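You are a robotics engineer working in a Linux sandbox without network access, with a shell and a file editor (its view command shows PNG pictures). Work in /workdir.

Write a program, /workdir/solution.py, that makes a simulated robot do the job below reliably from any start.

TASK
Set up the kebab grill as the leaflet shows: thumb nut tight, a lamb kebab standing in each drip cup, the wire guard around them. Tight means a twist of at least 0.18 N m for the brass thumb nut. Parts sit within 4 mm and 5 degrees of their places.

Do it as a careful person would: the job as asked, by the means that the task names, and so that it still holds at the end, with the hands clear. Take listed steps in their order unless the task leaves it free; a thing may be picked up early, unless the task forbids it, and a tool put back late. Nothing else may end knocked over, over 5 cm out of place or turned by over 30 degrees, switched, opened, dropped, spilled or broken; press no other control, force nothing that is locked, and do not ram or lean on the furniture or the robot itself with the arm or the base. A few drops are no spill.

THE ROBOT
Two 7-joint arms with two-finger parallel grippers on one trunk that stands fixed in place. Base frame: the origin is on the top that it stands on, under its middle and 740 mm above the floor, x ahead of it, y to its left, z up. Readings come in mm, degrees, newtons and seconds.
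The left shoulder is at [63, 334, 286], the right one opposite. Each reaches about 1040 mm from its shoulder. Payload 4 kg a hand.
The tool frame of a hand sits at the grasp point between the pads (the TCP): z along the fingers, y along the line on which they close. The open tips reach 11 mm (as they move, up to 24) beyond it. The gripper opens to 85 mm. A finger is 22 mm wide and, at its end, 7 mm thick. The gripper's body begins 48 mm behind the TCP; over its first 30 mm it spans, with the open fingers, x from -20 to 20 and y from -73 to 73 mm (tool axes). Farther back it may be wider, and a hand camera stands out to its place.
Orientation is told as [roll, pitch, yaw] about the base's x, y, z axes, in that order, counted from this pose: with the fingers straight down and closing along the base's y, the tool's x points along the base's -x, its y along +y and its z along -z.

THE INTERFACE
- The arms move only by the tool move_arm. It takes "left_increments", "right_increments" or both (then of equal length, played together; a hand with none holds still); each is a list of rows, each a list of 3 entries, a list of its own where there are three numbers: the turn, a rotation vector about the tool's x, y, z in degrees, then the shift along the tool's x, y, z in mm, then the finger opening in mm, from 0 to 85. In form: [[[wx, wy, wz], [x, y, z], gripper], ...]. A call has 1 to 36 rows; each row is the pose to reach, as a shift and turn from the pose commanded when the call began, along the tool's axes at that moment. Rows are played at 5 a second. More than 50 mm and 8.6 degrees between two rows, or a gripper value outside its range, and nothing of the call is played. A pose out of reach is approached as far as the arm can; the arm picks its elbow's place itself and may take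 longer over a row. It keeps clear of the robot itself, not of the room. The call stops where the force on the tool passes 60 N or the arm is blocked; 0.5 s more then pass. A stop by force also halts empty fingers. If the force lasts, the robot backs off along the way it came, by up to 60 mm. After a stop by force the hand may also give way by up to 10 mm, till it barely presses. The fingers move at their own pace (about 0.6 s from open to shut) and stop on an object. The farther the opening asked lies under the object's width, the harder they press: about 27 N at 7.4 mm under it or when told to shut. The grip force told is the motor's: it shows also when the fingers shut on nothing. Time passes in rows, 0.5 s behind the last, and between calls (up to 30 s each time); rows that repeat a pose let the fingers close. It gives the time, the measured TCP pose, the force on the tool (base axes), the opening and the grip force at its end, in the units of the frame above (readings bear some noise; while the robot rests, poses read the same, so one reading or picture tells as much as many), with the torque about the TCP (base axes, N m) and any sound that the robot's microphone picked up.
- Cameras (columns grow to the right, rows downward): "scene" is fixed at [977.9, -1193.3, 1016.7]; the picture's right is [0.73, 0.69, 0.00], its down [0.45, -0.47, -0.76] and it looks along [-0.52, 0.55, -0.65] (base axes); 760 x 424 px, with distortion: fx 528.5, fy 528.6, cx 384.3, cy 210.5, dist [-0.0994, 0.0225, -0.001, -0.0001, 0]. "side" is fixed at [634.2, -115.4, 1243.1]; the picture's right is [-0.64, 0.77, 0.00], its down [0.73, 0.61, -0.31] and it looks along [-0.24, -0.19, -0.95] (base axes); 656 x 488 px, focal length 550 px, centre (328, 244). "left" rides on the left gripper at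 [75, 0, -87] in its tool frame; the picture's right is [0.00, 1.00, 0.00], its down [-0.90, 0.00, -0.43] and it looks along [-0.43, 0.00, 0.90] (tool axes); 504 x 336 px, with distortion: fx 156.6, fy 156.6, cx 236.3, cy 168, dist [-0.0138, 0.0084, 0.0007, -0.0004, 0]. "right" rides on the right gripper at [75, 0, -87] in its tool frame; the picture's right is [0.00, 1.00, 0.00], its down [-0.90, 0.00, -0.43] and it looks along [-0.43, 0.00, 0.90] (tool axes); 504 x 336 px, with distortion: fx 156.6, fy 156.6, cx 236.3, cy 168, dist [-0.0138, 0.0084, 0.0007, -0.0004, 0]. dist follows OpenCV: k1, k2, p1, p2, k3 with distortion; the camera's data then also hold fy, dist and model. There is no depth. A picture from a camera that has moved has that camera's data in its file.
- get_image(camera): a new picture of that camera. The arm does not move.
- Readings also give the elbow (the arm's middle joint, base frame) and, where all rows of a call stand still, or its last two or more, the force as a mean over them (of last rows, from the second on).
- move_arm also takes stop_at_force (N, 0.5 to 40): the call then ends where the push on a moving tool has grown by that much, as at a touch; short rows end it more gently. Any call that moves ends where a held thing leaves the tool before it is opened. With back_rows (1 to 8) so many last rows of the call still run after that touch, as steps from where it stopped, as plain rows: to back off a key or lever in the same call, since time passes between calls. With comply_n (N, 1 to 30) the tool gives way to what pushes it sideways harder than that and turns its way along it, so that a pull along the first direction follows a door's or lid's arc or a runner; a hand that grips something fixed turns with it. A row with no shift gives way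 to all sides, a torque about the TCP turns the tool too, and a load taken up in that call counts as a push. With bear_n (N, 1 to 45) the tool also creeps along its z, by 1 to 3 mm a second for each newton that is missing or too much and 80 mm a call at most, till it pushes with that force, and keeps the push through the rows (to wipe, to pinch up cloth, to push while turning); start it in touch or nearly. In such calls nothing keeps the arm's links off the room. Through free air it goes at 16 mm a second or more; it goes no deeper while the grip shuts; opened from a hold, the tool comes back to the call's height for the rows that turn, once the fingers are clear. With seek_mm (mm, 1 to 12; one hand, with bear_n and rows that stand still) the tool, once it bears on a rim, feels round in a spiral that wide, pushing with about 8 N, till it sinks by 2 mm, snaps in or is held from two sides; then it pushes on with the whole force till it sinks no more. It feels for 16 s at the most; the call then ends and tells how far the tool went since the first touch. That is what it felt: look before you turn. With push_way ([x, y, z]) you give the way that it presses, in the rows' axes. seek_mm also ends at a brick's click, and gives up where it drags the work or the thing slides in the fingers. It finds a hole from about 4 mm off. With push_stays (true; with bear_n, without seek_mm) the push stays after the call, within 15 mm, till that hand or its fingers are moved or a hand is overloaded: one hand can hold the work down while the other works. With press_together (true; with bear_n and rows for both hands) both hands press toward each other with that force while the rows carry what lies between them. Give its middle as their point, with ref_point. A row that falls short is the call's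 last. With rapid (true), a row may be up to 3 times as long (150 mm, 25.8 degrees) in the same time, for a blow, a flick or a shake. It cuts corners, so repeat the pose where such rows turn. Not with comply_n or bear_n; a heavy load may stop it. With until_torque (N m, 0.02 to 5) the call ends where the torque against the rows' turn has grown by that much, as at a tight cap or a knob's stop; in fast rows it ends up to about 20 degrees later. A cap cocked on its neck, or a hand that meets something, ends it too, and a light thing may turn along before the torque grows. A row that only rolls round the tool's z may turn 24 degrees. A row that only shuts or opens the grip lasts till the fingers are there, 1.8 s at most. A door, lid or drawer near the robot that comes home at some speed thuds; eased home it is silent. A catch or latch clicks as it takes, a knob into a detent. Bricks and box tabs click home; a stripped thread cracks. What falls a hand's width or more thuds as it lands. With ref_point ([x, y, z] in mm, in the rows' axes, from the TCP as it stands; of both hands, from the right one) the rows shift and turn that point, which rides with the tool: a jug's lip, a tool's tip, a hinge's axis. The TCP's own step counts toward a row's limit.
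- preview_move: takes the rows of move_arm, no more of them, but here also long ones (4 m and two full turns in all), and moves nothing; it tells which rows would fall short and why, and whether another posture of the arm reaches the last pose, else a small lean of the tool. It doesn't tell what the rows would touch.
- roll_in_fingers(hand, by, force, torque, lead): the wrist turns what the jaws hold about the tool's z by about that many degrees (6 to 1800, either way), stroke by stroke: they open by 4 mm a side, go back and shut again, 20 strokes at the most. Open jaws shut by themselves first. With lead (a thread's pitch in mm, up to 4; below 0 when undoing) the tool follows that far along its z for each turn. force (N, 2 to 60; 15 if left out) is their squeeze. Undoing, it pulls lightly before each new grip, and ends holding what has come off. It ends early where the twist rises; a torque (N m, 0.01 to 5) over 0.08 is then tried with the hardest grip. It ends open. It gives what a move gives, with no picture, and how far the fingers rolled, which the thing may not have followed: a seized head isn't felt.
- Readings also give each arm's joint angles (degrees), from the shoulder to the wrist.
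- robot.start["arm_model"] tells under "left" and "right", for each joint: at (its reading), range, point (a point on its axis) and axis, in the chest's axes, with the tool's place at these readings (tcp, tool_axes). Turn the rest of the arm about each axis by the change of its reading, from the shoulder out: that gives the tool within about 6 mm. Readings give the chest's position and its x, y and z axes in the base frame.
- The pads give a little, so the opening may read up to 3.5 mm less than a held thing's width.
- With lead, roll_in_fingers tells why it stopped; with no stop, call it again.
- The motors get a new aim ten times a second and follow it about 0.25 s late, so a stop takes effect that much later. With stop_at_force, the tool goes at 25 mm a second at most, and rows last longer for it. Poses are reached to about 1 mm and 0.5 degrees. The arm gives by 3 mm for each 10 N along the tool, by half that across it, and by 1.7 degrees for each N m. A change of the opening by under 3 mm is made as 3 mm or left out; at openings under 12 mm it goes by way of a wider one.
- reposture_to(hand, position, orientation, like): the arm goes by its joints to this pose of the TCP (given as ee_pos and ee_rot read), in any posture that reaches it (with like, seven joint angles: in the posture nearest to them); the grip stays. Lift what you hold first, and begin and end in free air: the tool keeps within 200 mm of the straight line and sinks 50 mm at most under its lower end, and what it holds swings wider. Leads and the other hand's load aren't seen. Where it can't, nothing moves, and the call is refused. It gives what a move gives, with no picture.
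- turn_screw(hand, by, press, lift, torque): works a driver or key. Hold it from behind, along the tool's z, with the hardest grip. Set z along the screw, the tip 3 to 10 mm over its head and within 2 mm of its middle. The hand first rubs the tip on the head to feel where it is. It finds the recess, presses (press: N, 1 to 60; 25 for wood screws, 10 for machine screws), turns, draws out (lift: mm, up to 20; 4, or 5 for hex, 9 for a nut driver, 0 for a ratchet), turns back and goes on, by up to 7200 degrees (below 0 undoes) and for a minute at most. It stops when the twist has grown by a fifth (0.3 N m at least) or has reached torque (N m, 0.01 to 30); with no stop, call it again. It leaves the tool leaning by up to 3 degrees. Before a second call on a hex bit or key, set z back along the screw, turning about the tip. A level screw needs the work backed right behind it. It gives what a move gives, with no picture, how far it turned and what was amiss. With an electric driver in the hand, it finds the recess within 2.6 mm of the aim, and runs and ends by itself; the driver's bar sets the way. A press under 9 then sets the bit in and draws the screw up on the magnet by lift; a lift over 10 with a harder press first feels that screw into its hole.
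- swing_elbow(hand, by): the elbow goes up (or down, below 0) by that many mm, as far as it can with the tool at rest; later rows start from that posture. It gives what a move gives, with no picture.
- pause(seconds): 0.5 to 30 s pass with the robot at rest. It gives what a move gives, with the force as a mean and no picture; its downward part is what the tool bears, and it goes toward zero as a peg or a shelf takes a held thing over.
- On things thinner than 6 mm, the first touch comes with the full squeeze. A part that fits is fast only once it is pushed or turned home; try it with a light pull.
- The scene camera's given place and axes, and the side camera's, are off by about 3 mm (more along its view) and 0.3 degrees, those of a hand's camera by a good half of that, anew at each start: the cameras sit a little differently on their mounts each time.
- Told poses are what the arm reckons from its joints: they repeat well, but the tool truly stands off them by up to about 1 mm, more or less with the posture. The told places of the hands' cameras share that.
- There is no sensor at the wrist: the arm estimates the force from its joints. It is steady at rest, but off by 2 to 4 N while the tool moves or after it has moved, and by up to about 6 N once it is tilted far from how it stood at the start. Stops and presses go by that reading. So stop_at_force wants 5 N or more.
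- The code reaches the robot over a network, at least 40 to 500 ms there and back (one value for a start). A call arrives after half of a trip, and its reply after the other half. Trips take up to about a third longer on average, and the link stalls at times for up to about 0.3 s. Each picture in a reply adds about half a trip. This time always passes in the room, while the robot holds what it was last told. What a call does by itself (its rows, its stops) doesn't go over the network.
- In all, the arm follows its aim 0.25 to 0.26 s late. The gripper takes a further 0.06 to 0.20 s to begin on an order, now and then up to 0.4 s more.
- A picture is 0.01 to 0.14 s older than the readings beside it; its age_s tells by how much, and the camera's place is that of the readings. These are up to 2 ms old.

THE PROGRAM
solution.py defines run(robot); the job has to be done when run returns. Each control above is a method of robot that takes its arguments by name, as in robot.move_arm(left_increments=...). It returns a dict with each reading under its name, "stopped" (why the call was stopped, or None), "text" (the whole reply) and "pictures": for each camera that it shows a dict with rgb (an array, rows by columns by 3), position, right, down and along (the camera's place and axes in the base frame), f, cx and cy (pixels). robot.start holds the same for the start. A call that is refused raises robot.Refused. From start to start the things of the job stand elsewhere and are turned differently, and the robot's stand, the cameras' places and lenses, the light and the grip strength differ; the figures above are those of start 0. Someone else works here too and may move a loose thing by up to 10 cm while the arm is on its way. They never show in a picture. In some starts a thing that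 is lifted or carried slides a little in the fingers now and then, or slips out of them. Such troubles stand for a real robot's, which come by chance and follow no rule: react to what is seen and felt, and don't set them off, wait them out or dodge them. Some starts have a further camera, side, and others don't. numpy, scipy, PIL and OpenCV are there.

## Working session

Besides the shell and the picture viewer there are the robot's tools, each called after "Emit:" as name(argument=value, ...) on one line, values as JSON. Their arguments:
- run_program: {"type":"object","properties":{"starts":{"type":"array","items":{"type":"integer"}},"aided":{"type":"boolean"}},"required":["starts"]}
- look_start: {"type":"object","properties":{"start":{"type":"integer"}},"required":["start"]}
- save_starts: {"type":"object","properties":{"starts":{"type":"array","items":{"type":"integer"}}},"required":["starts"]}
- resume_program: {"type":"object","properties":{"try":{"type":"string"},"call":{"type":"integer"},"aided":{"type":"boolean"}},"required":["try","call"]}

Start 0 reads:
time: 0.0
left_ee_pos: [536.3, -87.7, 282.9]
left_ee_rot: [0.0, 0.1, 0.0]
left_force: [0.0, 0.0, 0.0]
left_torque: [0.0, 0.0, 0.0]
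left_opening: 85.3
left_grasp_force: 0.1
left_joint angles: [36.8, 50.7, -16.1, 33.4, 12.4, 96.9, 134.3]
left_elbow: [322.9, 139.9, 554.1]
right_ee_pos: [410.9, -629.6, 259.4]
right_ee_rot: [-0.1, 0.0, 0.0]
right_force: [0.0, 0.0, 0.0]
right_torque: [0.0, 0.0, 0.0]
right_opening: 85.3
right_grasp_force: 0.1
right_joint angles: [-33.6, 23.0, 10.3, 86.6, -4.2, 70.7, -135.5]
right_elbow: [193.9, -426.0, 672.9]
chest position: [0.1, 0.2, 285.8]
chest axes: [[1.0, -0.0002, 0.0], [0.0002, 1.0, 0.0], [0.0, 0.0, 1.0]]
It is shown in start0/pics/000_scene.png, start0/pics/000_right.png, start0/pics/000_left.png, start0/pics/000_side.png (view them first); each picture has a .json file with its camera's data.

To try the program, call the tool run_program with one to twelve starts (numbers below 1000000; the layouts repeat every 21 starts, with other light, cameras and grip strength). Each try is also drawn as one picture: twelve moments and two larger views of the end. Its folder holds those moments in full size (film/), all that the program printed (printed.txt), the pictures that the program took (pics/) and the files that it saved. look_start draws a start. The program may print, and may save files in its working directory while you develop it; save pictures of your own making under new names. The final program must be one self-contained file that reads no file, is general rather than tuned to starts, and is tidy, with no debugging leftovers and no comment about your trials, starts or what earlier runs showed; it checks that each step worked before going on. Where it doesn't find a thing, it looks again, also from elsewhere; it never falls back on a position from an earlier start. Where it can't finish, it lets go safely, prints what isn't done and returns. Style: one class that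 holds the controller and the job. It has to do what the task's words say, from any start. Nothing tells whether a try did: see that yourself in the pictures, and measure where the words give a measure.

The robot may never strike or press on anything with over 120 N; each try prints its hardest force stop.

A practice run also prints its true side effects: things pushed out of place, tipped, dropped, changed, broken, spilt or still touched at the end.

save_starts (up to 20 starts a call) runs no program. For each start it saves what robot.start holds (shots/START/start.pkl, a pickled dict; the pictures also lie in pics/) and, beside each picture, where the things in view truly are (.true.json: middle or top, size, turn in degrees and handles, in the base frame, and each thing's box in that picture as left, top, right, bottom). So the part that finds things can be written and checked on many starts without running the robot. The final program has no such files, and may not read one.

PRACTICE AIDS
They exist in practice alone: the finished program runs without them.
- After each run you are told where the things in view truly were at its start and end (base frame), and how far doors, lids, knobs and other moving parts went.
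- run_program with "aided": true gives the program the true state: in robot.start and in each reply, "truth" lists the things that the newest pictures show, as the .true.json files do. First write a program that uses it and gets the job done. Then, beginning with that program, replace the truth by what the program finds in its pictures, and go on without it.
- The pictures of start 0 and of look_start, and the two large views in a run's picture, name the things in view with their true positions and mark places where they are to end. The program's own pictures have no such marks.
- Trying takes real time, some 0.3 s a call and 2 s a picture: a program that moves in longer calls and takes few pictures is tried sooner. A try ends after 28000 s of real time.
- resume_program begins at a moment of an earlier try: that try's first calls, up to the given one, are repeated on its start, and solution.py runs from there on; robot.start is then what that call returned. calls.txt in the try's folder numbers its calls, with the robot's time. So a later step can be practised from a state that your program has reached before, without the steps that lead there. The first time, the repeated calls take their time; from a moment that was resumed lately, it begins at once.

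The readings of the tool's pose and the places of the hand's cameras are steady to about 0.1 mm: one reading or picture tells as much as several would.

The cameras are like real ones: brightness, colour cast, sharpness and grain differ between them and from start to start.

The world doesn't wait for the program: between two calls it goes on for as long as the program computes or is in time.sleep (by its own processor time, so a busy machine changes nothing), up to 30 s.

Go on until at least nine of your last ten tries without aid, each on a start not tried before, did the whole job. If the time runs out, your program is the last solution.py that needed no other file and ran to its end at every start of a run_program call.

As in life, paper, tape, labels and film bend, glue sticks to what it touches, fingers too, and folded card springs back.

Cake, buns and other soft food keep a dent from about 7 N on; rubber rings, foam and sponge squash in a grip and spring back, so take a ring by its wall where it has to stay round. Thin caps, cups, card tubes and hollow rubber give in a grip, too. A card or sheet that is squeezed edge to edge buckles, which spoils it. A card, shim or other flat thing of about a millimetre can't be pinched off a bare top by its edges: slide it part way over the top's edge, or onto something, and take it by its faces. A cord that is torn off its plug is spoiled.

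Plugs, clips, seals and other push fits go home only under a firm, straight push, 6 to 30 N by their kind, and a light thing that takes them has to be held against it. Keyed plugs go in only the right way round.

```bash
cd /workdir; ls -laR . | head -60; for f in start0/pics/*.json; do echo $f; cat $f; echo; done; nproc; free -g; python3 -c "import numpy, scipy, cv2, PIL; print(numpy.__version__, scipy.__version__, cv2.__version__, PIL.__version__)"; python3 --version
```

```text
.:
total 16
drwxr-xr-x  4 agent agent 4096 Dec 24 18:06 .
drwxr-xr-x 22 root  root  4096 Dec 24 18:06 ..
drwxr-xr-x  2 agent agent 4096 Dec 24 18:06 pics
drwxr-xr-x  3 agent agent 4096 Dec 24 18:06 start0

./pics:
total 8
drwxr-xr-x 2 agent agent 4096 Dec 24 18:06 .
drwxr-xr-x 4 agent agent 4096 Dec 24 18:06 ..

./start0:
total 12
drwxr-xr-x 3 agent agent 4096 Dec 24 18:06 .
drwxr-xr-x 4 agent agent 4096 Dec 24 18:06 ..
drwxr-xr-x 2 agent agent 4096 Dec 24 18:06 pics

./start0/pics:
total 1368
drwxr-xr-x 2 agent agent   4096 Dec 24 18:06 .
drwxr-xr-x 3 agent agent   4096 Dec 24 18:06 ..
-rw-r--r-- 1 agent agent    271 Jan  1  1970 000_left.json
-rw-r--r-- 1 agent agent 192974 Jan  1  1970 000_left.png
-rw-r--r-- 1 agent agent    272 Jan  1  1970 000_right.json
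-rw-r--r-- 1 agent agent 237279 Jan  1  1970 000_right.png
-rw-r--r-- 1 agent agent    275 Jan  1  1970 000_scene.json
-rw-r--r-- 1 agent agent 449411 Jan  1  1970 000_scene.png
-rw-r--r-- 1 agent agent    197 Jan  1  1970 000_side.json
-rw-r--r-- 1 agent agent 488076 Jan  1  1970 000_side.png
start0/pics/000_left.json
{"position": [460.8, -88.9, 370.1], "right": [0.0006, 1.0, 0.0005], "down": [0.9036, -0.0008, 0.4285], "along": [0.4285, 0.0002, -0.9036], "f": 156.6, "cx": 236.3, "cy": 168.0, "fy": 156.6, "dist": [-0.0138, 0.0084, 0.0007, -0.0004, 0], "model": "radial", "age_s": 0.033}
start0/pics/000_right.json
{"position": [335.4, -629.3, 347.1], "right": [0.0003, 1.0, -0.001], "down": [0.9031, 0.0001, 0.4294], "along": [0.4294, -0.0011, -0.9031], "f": 156.6, "cx": 236.3, "cy": 168.0, "fy": 156.6, "dist": [-0.0138, 0.0084, 0.0007, -0.0004, 0], "model": "radial", "age_s": 0.024}
start0/pics/000_scene.json
{"position": [977.9, -1193.3, 1016.7], "right": [0.7273, 0.6864, 0.0], "down": [0.445, -0.4715, -0.7613], "along": [-0.5225, 0.5537, -0.6484], "f": 528.5, "cx": 384.3, "cy": 210.5, "fy": 528.6, "dist": [-0.0994, 0.0225, -0.001, -0.0001, 0], "model": "radial", "age_s": 0.042}
start0/pics/000_side.json
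{"position": [634.2, -115.4, 1243.1], "right": [-0.6363, 0.7714, 0.0], "down": [0.7345, 0.6058, -0.3057], "along": [-0.2358, -0.1945, -0.9521], "f": 549.7, "cx": 328.0, "cy": 244.0, "age_s": 0.046}
2
               total        used        free      shared  buff/cache   available
Mem:               3           0           3           0           0           3
Swap:              0           0           0
2.3.5 1.16.1 4.12.0 12.3.0
Python 3.13.15
```

View /workdir/start0/pics/000_scene.png

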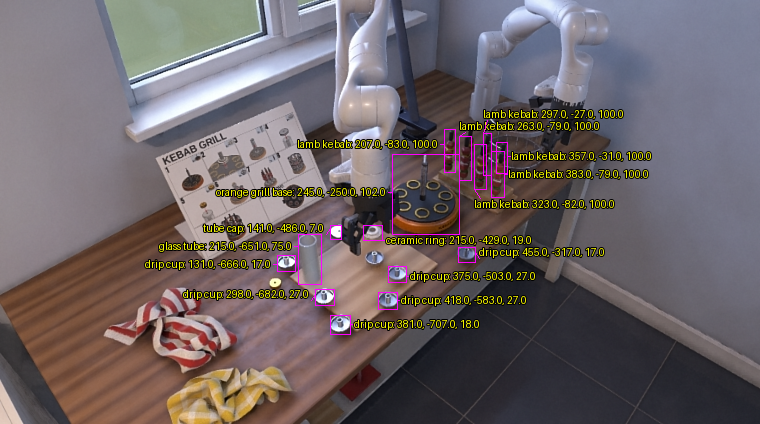

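View /workdir/start0/pics/000_side.png

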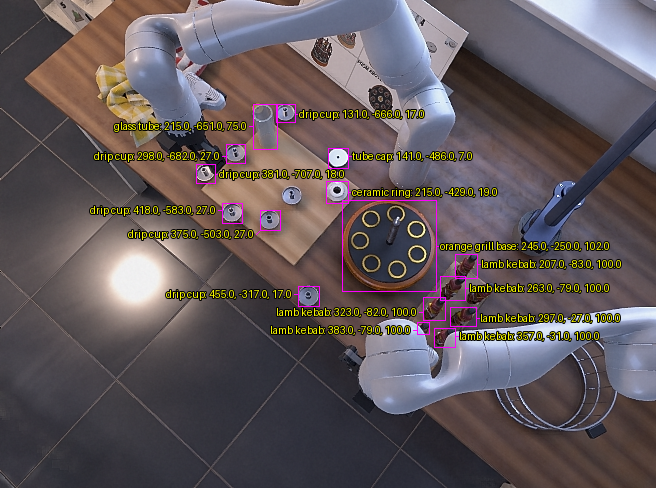

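View /workdir/start0/pics/000_left.png

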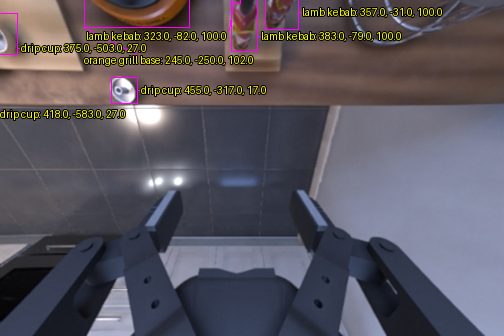

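View /workdir/start0/pics/000_right.png

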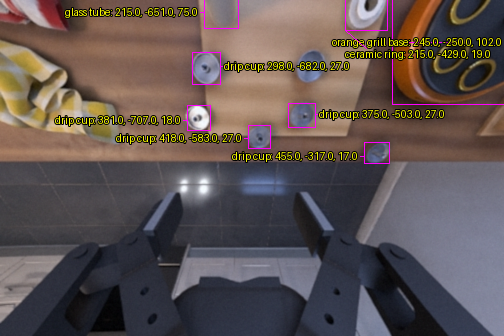

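Emit:
save_starts(starts=[0,1,2,3,4,5,6,7,8,9,10,11,12,13,14,15,16,17,18,19])

```text
shots/0: start.pkl, pics/000_scene.true.json, pics/000_right.true.json, pics/000_left.true.json, pics/000_side.true.json
shots/1: start.pkl, pics/000_scene.true.json, pics/000_right.true.json, pics/000_left.true.json, pics/000_side.true.json
shots/2: start.pkl, pics/000_scene.true.json, pics/000_right.true.json, pics/000_left.true.json, pics/000_side.true.json
shots/3: start.pkl, pics/000_scene.true.json, pics/000_right.true.json, pics/000_left.true.json, pics/000_side.true.json
shots/4: start.pkl, pics/000_scene.true.json, pics/000_right.true.json, pics/000_left.true.json, pics/000_side.true.json
shots/5: start.pkl, pics/000_scene.true.json, pics/000_right.true.json, pics/000_left.true.json, pics/000_side.true.json
shots/6: start.pkl, pics/000_scene.true.json, pics/000_right.true.json, pics/000_left.true.json, pics/000_side.true.json
shots/7: start.pkl, pics/000_scene.true.json, pics/000_right.true.json, pics/000_left.true.json, pics/000_side.true.json
shots/8: start.pkl, pics/000_scene.true.json, pics/000_right.true.json, pics/000_left.true.json, pics/000_side.true.json
shots/9: start.pkl, pics/000_scene.true.json, pics/000_right.true.json, pics/000_left.true.json, pics/000_side.true.json
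shots/10: start.pkl, pics/000_scene.true.json, pics/000_right.true.json, pics/000_left.true.json, pics/000_side.true.json
shots/11: start.pkl, pics/000_scene.true.json, pics/000_right.true.json, pics/000_left.true.json, pics/000_side.true.json
shots/12: start.pkl, pics/000_scene.true.json, pics/000_right.true.json, pics/000_left.true.json, pics/000_side.true.json
shots/13: start.pkl, pics/000_scene.true.json, pics/000_right.true.json, pics/000_left.true.json, pics/000_side.true.json
shots/14: start.pkl, pics/000_scene.true.json, pics/000_right.true.json, pics/000_left.true.json, pics/000_side.true.json
shots/15: start.pkl, pics/000_scene.true.json, pics/000_right.true.json, pics/000_left.true.json, pics/000_side.true.json
shots/16: start.pkl, pics/000_scene.true.json, pics/000_right.true.json, pics/000_left.true.json, pics/000_side.true.json
shots/17: start.pkl, pics/000_scene.true.json, pics/000_right.true.json, pics/000_left.true.json, pics/000_side.true.json
shots/18: start.pkl, pics/000_scene.true.json, pics/000_right.true.json, pics/000_left.true.json, pics/000_side.true.json
shots/19: start.pkl, pics/000_scene.true.json, pics/000_right.true.json, pics/000_left.true.json, pics/000_side.true.json
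```

Emit:
look_start(start=1)

```text
time: 0.0
left_ee_pos: [457.7, -42.7, 369.1]
left_ee_rot: [0.0, 0.0, 0.0]
left_force: [0.0, 0.0, 0.0]
left_torque: [0.0, 0.0, 0.0]
left_opening: 85.2
left_grasp_force: 0.0
left_joint angles: [44.2, 33.6, 2.8, 48.6, -1.6, 97.8, 137.9]
left_elbow: [230.9, 171.0, 636.1]
right_ee_pos: [346.7, -523.1, 359.6]
right_ee_rot: [0.0, -0.2, 0.0]
right_force: [0.0, 0.0, 0.0]
right_torque: [0.0, 0.0, 0.0]
right_opening: 85.2
right_grasp_force: 0.0
right_joint angles: [-16.6, 4.1, 19.3, 92.7, -1.5, 83.2, -143.9]
right_elbow: [89.0, -345.1, 705.0]
chest position: [0.1, -0.0, 285.8]
chest axes: [[1.0, -0.0002, 0.0], [0.0002, 1.0, 0.0], [0.0, 0.0, 1.0]]
pictures: runs/002_start1/pics/000_scene.png, runs/002_start1/pics/000_right.png, runs/002_start1/pics/000_left.png, runs/002_start1/pics/000_side.png
```

```bash
cd /workdir; ls shots/0 shots/0/pics; cat shots/0/pics/000_scene.true.json; echo; cat shots/0/pics/000_side.true.json; echo; python3 -c "
import pickle
d=pickle.load(open('shots/0/start.pkl','rb'))
for k,v in d.items():
    if k!='pictures': print(k, repr(v)[:3000])
for k,v in d['pictures'].items(): print(k, {a:(b.shape if a=='rgb' else b) for a,b in v.items()})
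"
```

```text
shots/0:
pics
start.pkl

shots/0/pics:
000_left.json
000_left.png
000_left.true.json
000_right.json
000_right.png
000_right.true.json
000_scene.json
000_scene.png
000_scene.true.json
000_side.json
000_side.png
000_side.true.json
{"time_s": 0.0, "things": [{"name": "orange grill base", "centre": [245.0, -250.0, 102.0], "size": [214.0, 214.0, 204.0], "yaw": 90.0, "tilt": 0, "foot_top_z": [0.0, 204.0], "box": [392, 154, 459, 234]}, {"name": "ceramic ring", "centre": [215.0, -429.0, 19.0], "size": [52.0, 49.0, 17.0], "yaw": 90.0, "tilt": 0, "foot_top_z": [10.0, 27.0], "box": [363, 225, 382, 240]}, {"name": "glass tube", "centre": [215.0, -651.0, 75.0], "size": [46.0, 46.0, 130.0], "yaw": 90.0, "tilt": 0, "foot_top_z": [10.0, 140.0], "box": [298, 234, 321, 284]}, {"name": "tube cap", "centre": [141.0, -486.0, 7.0], "size": [50.0, 48.0, 14.0], "yaw": -152.0, "tilt": 0, "foot_top_z": [0.0, 14.0], "box": [330, 225, 341, 239]}, {"name": "drip cup", "centre": [381.0, -707.0, 18.0], "size": [47.0, 45.0, 34.0], "yaw": 43.0, "tilt": 6, "foot_top_z": [-2.0, 39.0], "box": [330, 315, 350, 334]}, {"name": "lamb kebab", "centre": [383.0, -79.0, 100.0], "size": [27.0, 27.0, 180.0], "yaw": 90.0, "tilt": 2, "foot_top_z": [9.0, 191.0], "box": [491, 151, 504, 197]}, {"name": "drip cup", "centre": [418.0, -583.0, 27.0], "size": [47.0, 45.0, 34.0], "yaw": -111.0, "tilt": 0, "foot_top_z": [10.0, 44.0], "box": [378, 292, 397, 309]}, {"name": "lamb kebab", "centre": [323.0, -82.0, 100.0], "size": [27.0, 27.0, 180.0], "yaw": 140.0, "tilt": 1, "foot_top_z": [10.0, 190.0], "box": [474, 144, 486, 189]}, {"name": "drip cup", "centre": [375.0, -503.0, 27.0], "size": [47.0, 45.0, 34.0], "yaw": 90.0, "tilt": 0, "foot_top_z": [10.0, 44.0], "box": [388, 266, 406, 282]}, {"name": "lamb kebab",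 "centre": [263.0, -79.0, 100.0], "size": [27.0, 27.0, 180.0], "yaw": -170.0, "tilt": 2, "foot_top_z": [9.0, 191.0], "box": [459, 136, 471, 180]}, {"name": "drip cup", "centre": [455.0, -317.0, 17.0], "size": [47.0, 45.0, 34.0], "yaw": -89.0, "tilt": 0, "foot_top_z": [0.0, 34.0], "box": [458, 247, 475, 262]}, {"name": "lamb kebab", "centre": [207.0, -83.0, 100.0], "size": [27.0, 27.0, 180.0], "yaw": -120.0, "tilt": 2, "foot_top_z": [10.0, 190.0], "box": [444, 129, 455, 172]}, {"name": "drip cup", "centre": [298.0, -682.0, 27.0], "size": [47.0, 45.0, 34.0], "yaw": -149.0, "tilt": 0, "foot_top_z": [10.0, 44.0], "box": [315, 289, 334, 305]}, {"name": "lamb kebab", "centre": [357.0, -31.0, 100.0], "size": [27.0, 27.0, 180.0], "yaw": -70.0, "tilt": 2, "foot_top_z": [9.0, 191.0], "box": [496, 142, 507, 173]}, {"name": "drip cup", "centre": [131.0, -666.0, 17.0], "size": [47.0, 45.0, 34.0], "yaw": -108.0, "tilt": 0, "foot_top_z": [0.0, 34.0], "box": [277, 255, 295, 271]}, {"name": "lamb kebab", "centre": [297.0, -27.0, 100.0], "size": [27.0, 27.0, 180.0], "yaw": -20.0, "tilt": 2, "foot_top_z": [9.0, 191.0], "box": [483, 133, 491, 175]}]}
{"time_s": 0.0, "things": [{"name": "orange grill base", "centre": [245.0, -250.0, 102.0], "size": [214.0, 214.0, 204.0], "yaw": 90.0, "tilt": 0, "foot_top_z": [0.0, 204.0], "box": [342, 200, 436, 291]}, {"name": "ceramic ring", "centre": [215.0, -429.0, 19.0], "size": [52.0, 49.0, 17.0], "yaw": 90.0, "tilt": 0, "foot_top_z": [10.0, 27.0], "box": [326, 181, 348, 203]}, {"name": "glass tube", "centre": [215.0, -651.0, 75.0], "size": [46.0, 46.0, 130.0], "yaw": 90.0, "tilt": 0, "foot_top_z": [10.0, 140.0], "box": [253, 104, 277, 149]}, {"name": "tube cap", "centre": [141.0, -486.0, 7.0], "size": [50.0, 48.0, 14.0], "yaw": -152.0, "tilt": 0, "foot_top_z":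 [0.0, 14.0], "box": [328, 148, 348, 168]}, {"name": "drip cup", "centre": [381.0, -707.0, 18.0], "size": [47.0, 45.0, 34.0], "yaw": 43.0, "tilt": 6, "foot_top_z": [-2.0, 39.0], "box": [196, 164, 215, 183]}, {"name": "lamb kebab", "centre": [383.0, -79.0, 100.0], "size": [27.0, 27.0, 180.0], "yaw": 90.0, "tilt": 2, "foot_top_z": [9.0, 191.0], "box": [417, 322, 429, 334]}, {"name": "drip cup", "centre": [418.0, -583.0, 27.0], "size": [47.0, 45.0, 34.0], "yaw": -111.0, "tilt": 0, "foot_top_z": [10.0, 44.0], "box": [222, 203, 242, 223]}, {"name": "lamb kebab", "centre": [323.0, -82.0, 100.0], "size": [27.0, 27.0, 180.0], "yaw": 140.0, "tilt": 1, "foot_top_z": [10.0, 190.0], "box": [423, 297, 445, 320]}, {"name": "drip cup", "centre": [375.0, -503.0, 27.0], "size": [47.0, 45.0, 34.0], "yaw": 90.0, "tilt": 0, "foot_top_z": [10.0, 44.0], "box": [260, 210, 280, 230]}, {"name": "lamb kebab", "centre": [263.0, -79.0, 100.0], "size": [27.0, 27.0, 180.0], "yaw": -170.0, "tilt": 2, "foot_top_z": [9.0, 191.0], "box": [440, 276, 465, 300]}, {"name": "drip cup", "centre": [455.0, -317.0, 17.0], "size": [47.0, 45.0, 34.0], "yaw": -89.0, "tilt": 0, "foot_top_z": [0.0, 34.0], "box": [298, 286, 319, 306]}, {"name": "lamb kebab", "centre": [207.0, -83.0, 100.0], "size": [27.0, 27.0, 180.0], "yaw": -120.0, "tilt": 2, "foot_top_z": [10.0, 190.0], "box": [455, 254, 477, 278]}, {"name": "drip cup", "centre": [298.0, -682.0, 27.0], "size": [47.0, 45.0, 34.0], "yaw": -149.0, "tilt": 0, "foot_top_z": [10.0, 44.0], "box": [226, 144, 245, 163]}, {"name": "lamb kebab", "centre": [357.0, -31.0, 100.0], "size": [27.0, 27.0, 180.0], "yaw": -70.0, "tilt": 2, "foot_top_z": [9.0, 191.0], "box": [434, 328, 455, 347]}, {"name": "drip cup", "centre": [131.0, -666.0, 17.0], "size": [47.0, 45.0, 34.0], "yaw": -108.0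, "tilt": 0, "foot_top_z": [0.0, 34.0], "box": [276, 104, 295, 122]}, {"name": "lamb kebab", "centre": [297.0, -27.0, 100.0], "size": [27.0, 27.0, 180.0], "yaw": -20.0, "tilt": 2, "foot_top_z": [9.0, 191.0], "box": [450, 307, 476, 326]}]}
stopped None
text 'time: 0.0\nleft_ee_pos: [536.3, -87.7, 282.9]\nleft_ee_rot: [0.0, 0.1, 0.0]\nleft_force: [0.0, 0.0, 0.0]\nleft_torque: [0.0, 0.0, 0.0]\nleft_opening: 85.3\nleft_grasp_force: 0.1\nleft_joint angles: [36.8, 50.7, -16.1, 33.4, 12.4, 96.9, 134.3]\nleft_elbow: [322.9, 139.9, 554.1]\nright_ee_pos: [410.9, -629.6, 259.4]\nright_ee_rot: [-0.1, 0.0, 0.0]\nright_force: [0.0, 0.0, 0.0]\nright_torque: [0.0, 0.0, 0.0]\nright_opening: 85.3\nright_grasp_force: 0.1\nright_joint angles: [-33.6, 23.0, 10.3, 86.6, -4.2, 70.7, -135.5]\nright_elbow: [193.9, -426.0, 672.9]\nchest position: [0.1, 0.2, 285.8]\nchest axes: [[1.0, -0.0002, 0.0], [0.0002, 1.0, 0.0], [0.0, 0.0, 1.0]]'
time 0.0
left_ee_pos [536.3, -87.7, 282.9]
left_ee_rot [0.0, 0.1, 0.0]
left_force [0.0, 0.0, 0.0]
left_torque [0.0, 0.0, 0.0]
left_opening 85.3
left_grasp_force 0.1
left_joint angles [36.8, 50.7, -16.1, 33.4, 12.4, 96.9, 134.3]
left_elbow [322.9, 139.9, 554.1]
right_ee_pos [410.9, -629.6, 259.4]
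right_ee_rot [-0.1, 0.0, 0.0]
right_force [0.0, 0.0, 0.0]
right_torque [0.0, 0.0, 0.0]
right_opening 85.3
right_grasp_force 0.1
right_joint angles [-33.6, 23.0, 10.3, 86.6, -4.2, 70.7, -135.5]
right_elbow [193.9, -426.0, 672.9]
chest position [0.1, 0.2, 285.8]
chest axes [[1.0, -0.0002, 0.0], [0.0002, 1.0, 0.0], [0.0, 0.0, 1.0]]
arm_model {'left': {'at': [36.84, 50.72, -16.05, 33.38, 12.42, 96.92, 134.34], 'range': [[-175.0, 175.0], [-126.0, 126.0], [-175.0, 175.0], [2.0, 145.0], [-175.0, 175.0], [-117.0, 117.0], [-175.0, 175.0]], 'point': [[60.0, 330.0, -128.3], [63.2, 334.3, 0.0], [197.4, 241.8, 133.2], [323.1, 139.9, 267.8], [463.2, -12.3, 294.0], [536.6, -87.7, 306.7], [536.3, -87.7, 139.2]], 'axis': [[0.0, 0.0, -1.0], [0.5996, 0.8003, 0.0], [0.6195, -0.4641, 0.6331], [0.7163, 0.6641, -0.2141], [0.694, -0.71, 0.1194], [0.7152, 0.6989, -0.0005], [-0.0011, 0.0004, -1.0]], 'slides': [False, False, False, False, False, False, False], 'tcp': [536.1, -87.6, -2.8], 'tool_axes': [[-1.0, -0.0001, 0.0011], [-0.0001, 1.0, 0.0004], [-0.0011, 0.0004, -1.0]]}, 'right': {'at': [-33.62, 22.96, 10.26, 86.61, -4.16, 70.74, -135.54], 'range': [[-175.0, 175.0], [-126.0, 126.0], [-175.0, 175.0], [2.0, 145.0], [-175.0, 175.0], [-117.0, 117.0], [-175.0, 175.0]], 'point': [[60.0, -330.0, -128.3], [57.0, -334.5, 0.0], [121.8, -385.2, 193.7], [194.5, -426.0, 387.0], [339.3, -559.3, 318.1], [410.8, -629.3, 283.2], [411.0, -629.4, 115.8]], 'axis': [[0.0, 0.0, 1.0], [0.5538, 0.8327, 0.0], [-0.3248, 0.216, -0.9208], [0.6814, 0.7286, -0.0695], [-0.6739, 0.6616, 0.3288], [0.7004, 0.7138, -0.0009], [-0.0002, 0.0014, 1.0]], 'slides': [False, False, False, False, False, False, False], 'tcp': [411.0, -629.6, -26.3], 'tool_axes': [[-1.0, -0.0001, -0.0002], [-0.0001, 1.0, -0.0014], [0.0002, -0.0014, -1.0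]]}}
scene {'position': array([  977.9, -1193.3,  1016.7]), 'right': array([0.7273, 0.6864, 0.    ]), 'down': array([ 0.445 , -0.4715, -0.7613]), 'along': array([-0.5225,  0.5537, -0.6484]), 'f': 528.5, 'cx': 384.3, 'cy': 210.5, 'fy': 528.6, 'dist': array([-0.0994,  0.0225, -0.001 , -0.0001,  0.    ]), 'model': 'radial', 'age_s': 0.042, 'rgb': (424, 760, 3)}
right {'position': array([ 335.4, -629.3,  347.1]), 'right': array([ 3.e-04,  1.e+00, -1.e-03]), 'down': array([9.031e-01, 1.000e-04, 4.294e-01]), 'along': array([ 0.4294, -0.0011, -0.9031]), 'f': 156.6, 'cx': 236.3, 'cy': 168.0, 'fy': 156.6, 'dist': array([-0.0138,  0.0084,  0.0007, -0.0004,  0.    ]), 'model': 'radial', 'age_s': 0.024, 'rgb': (336, 504, 3)}
left {'position': array([460.8, -88.9, 370.1]), 'right': array([6.e-04, 1.e+00, 5.e-04]), 'down': array([ 9.036e-01, -8.000e-04,  4.285e-01]), 'along': array([ 4.285e-01,  2.000e-04, -9.036e-01]), 'f': 156.6, 'cx': 236.3, 'cy': 168.0, 'fy': 156.6, 'dist': array([-0.0138,  0.0084,  0.0007, -0.0004,  0.    ]), 'model': 'radial', 'age_s': 0.033, 'rgb': (336, 504, 3)}
side {'position': array([ 634.2, -115.4, 1243.1]), 'right': array([-0.6363,  0.7714,  0.    ]), 'down': array([ 0.7345,  0.6058, -0.3057]), 'along': array([-0.2358, -0.1945, -0.9521]), 'f': 549.7, 'cx': 328.0, 'cy': 244.0, 'age_s': 0.046, 'rgb': (488, 656, 3)}
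```

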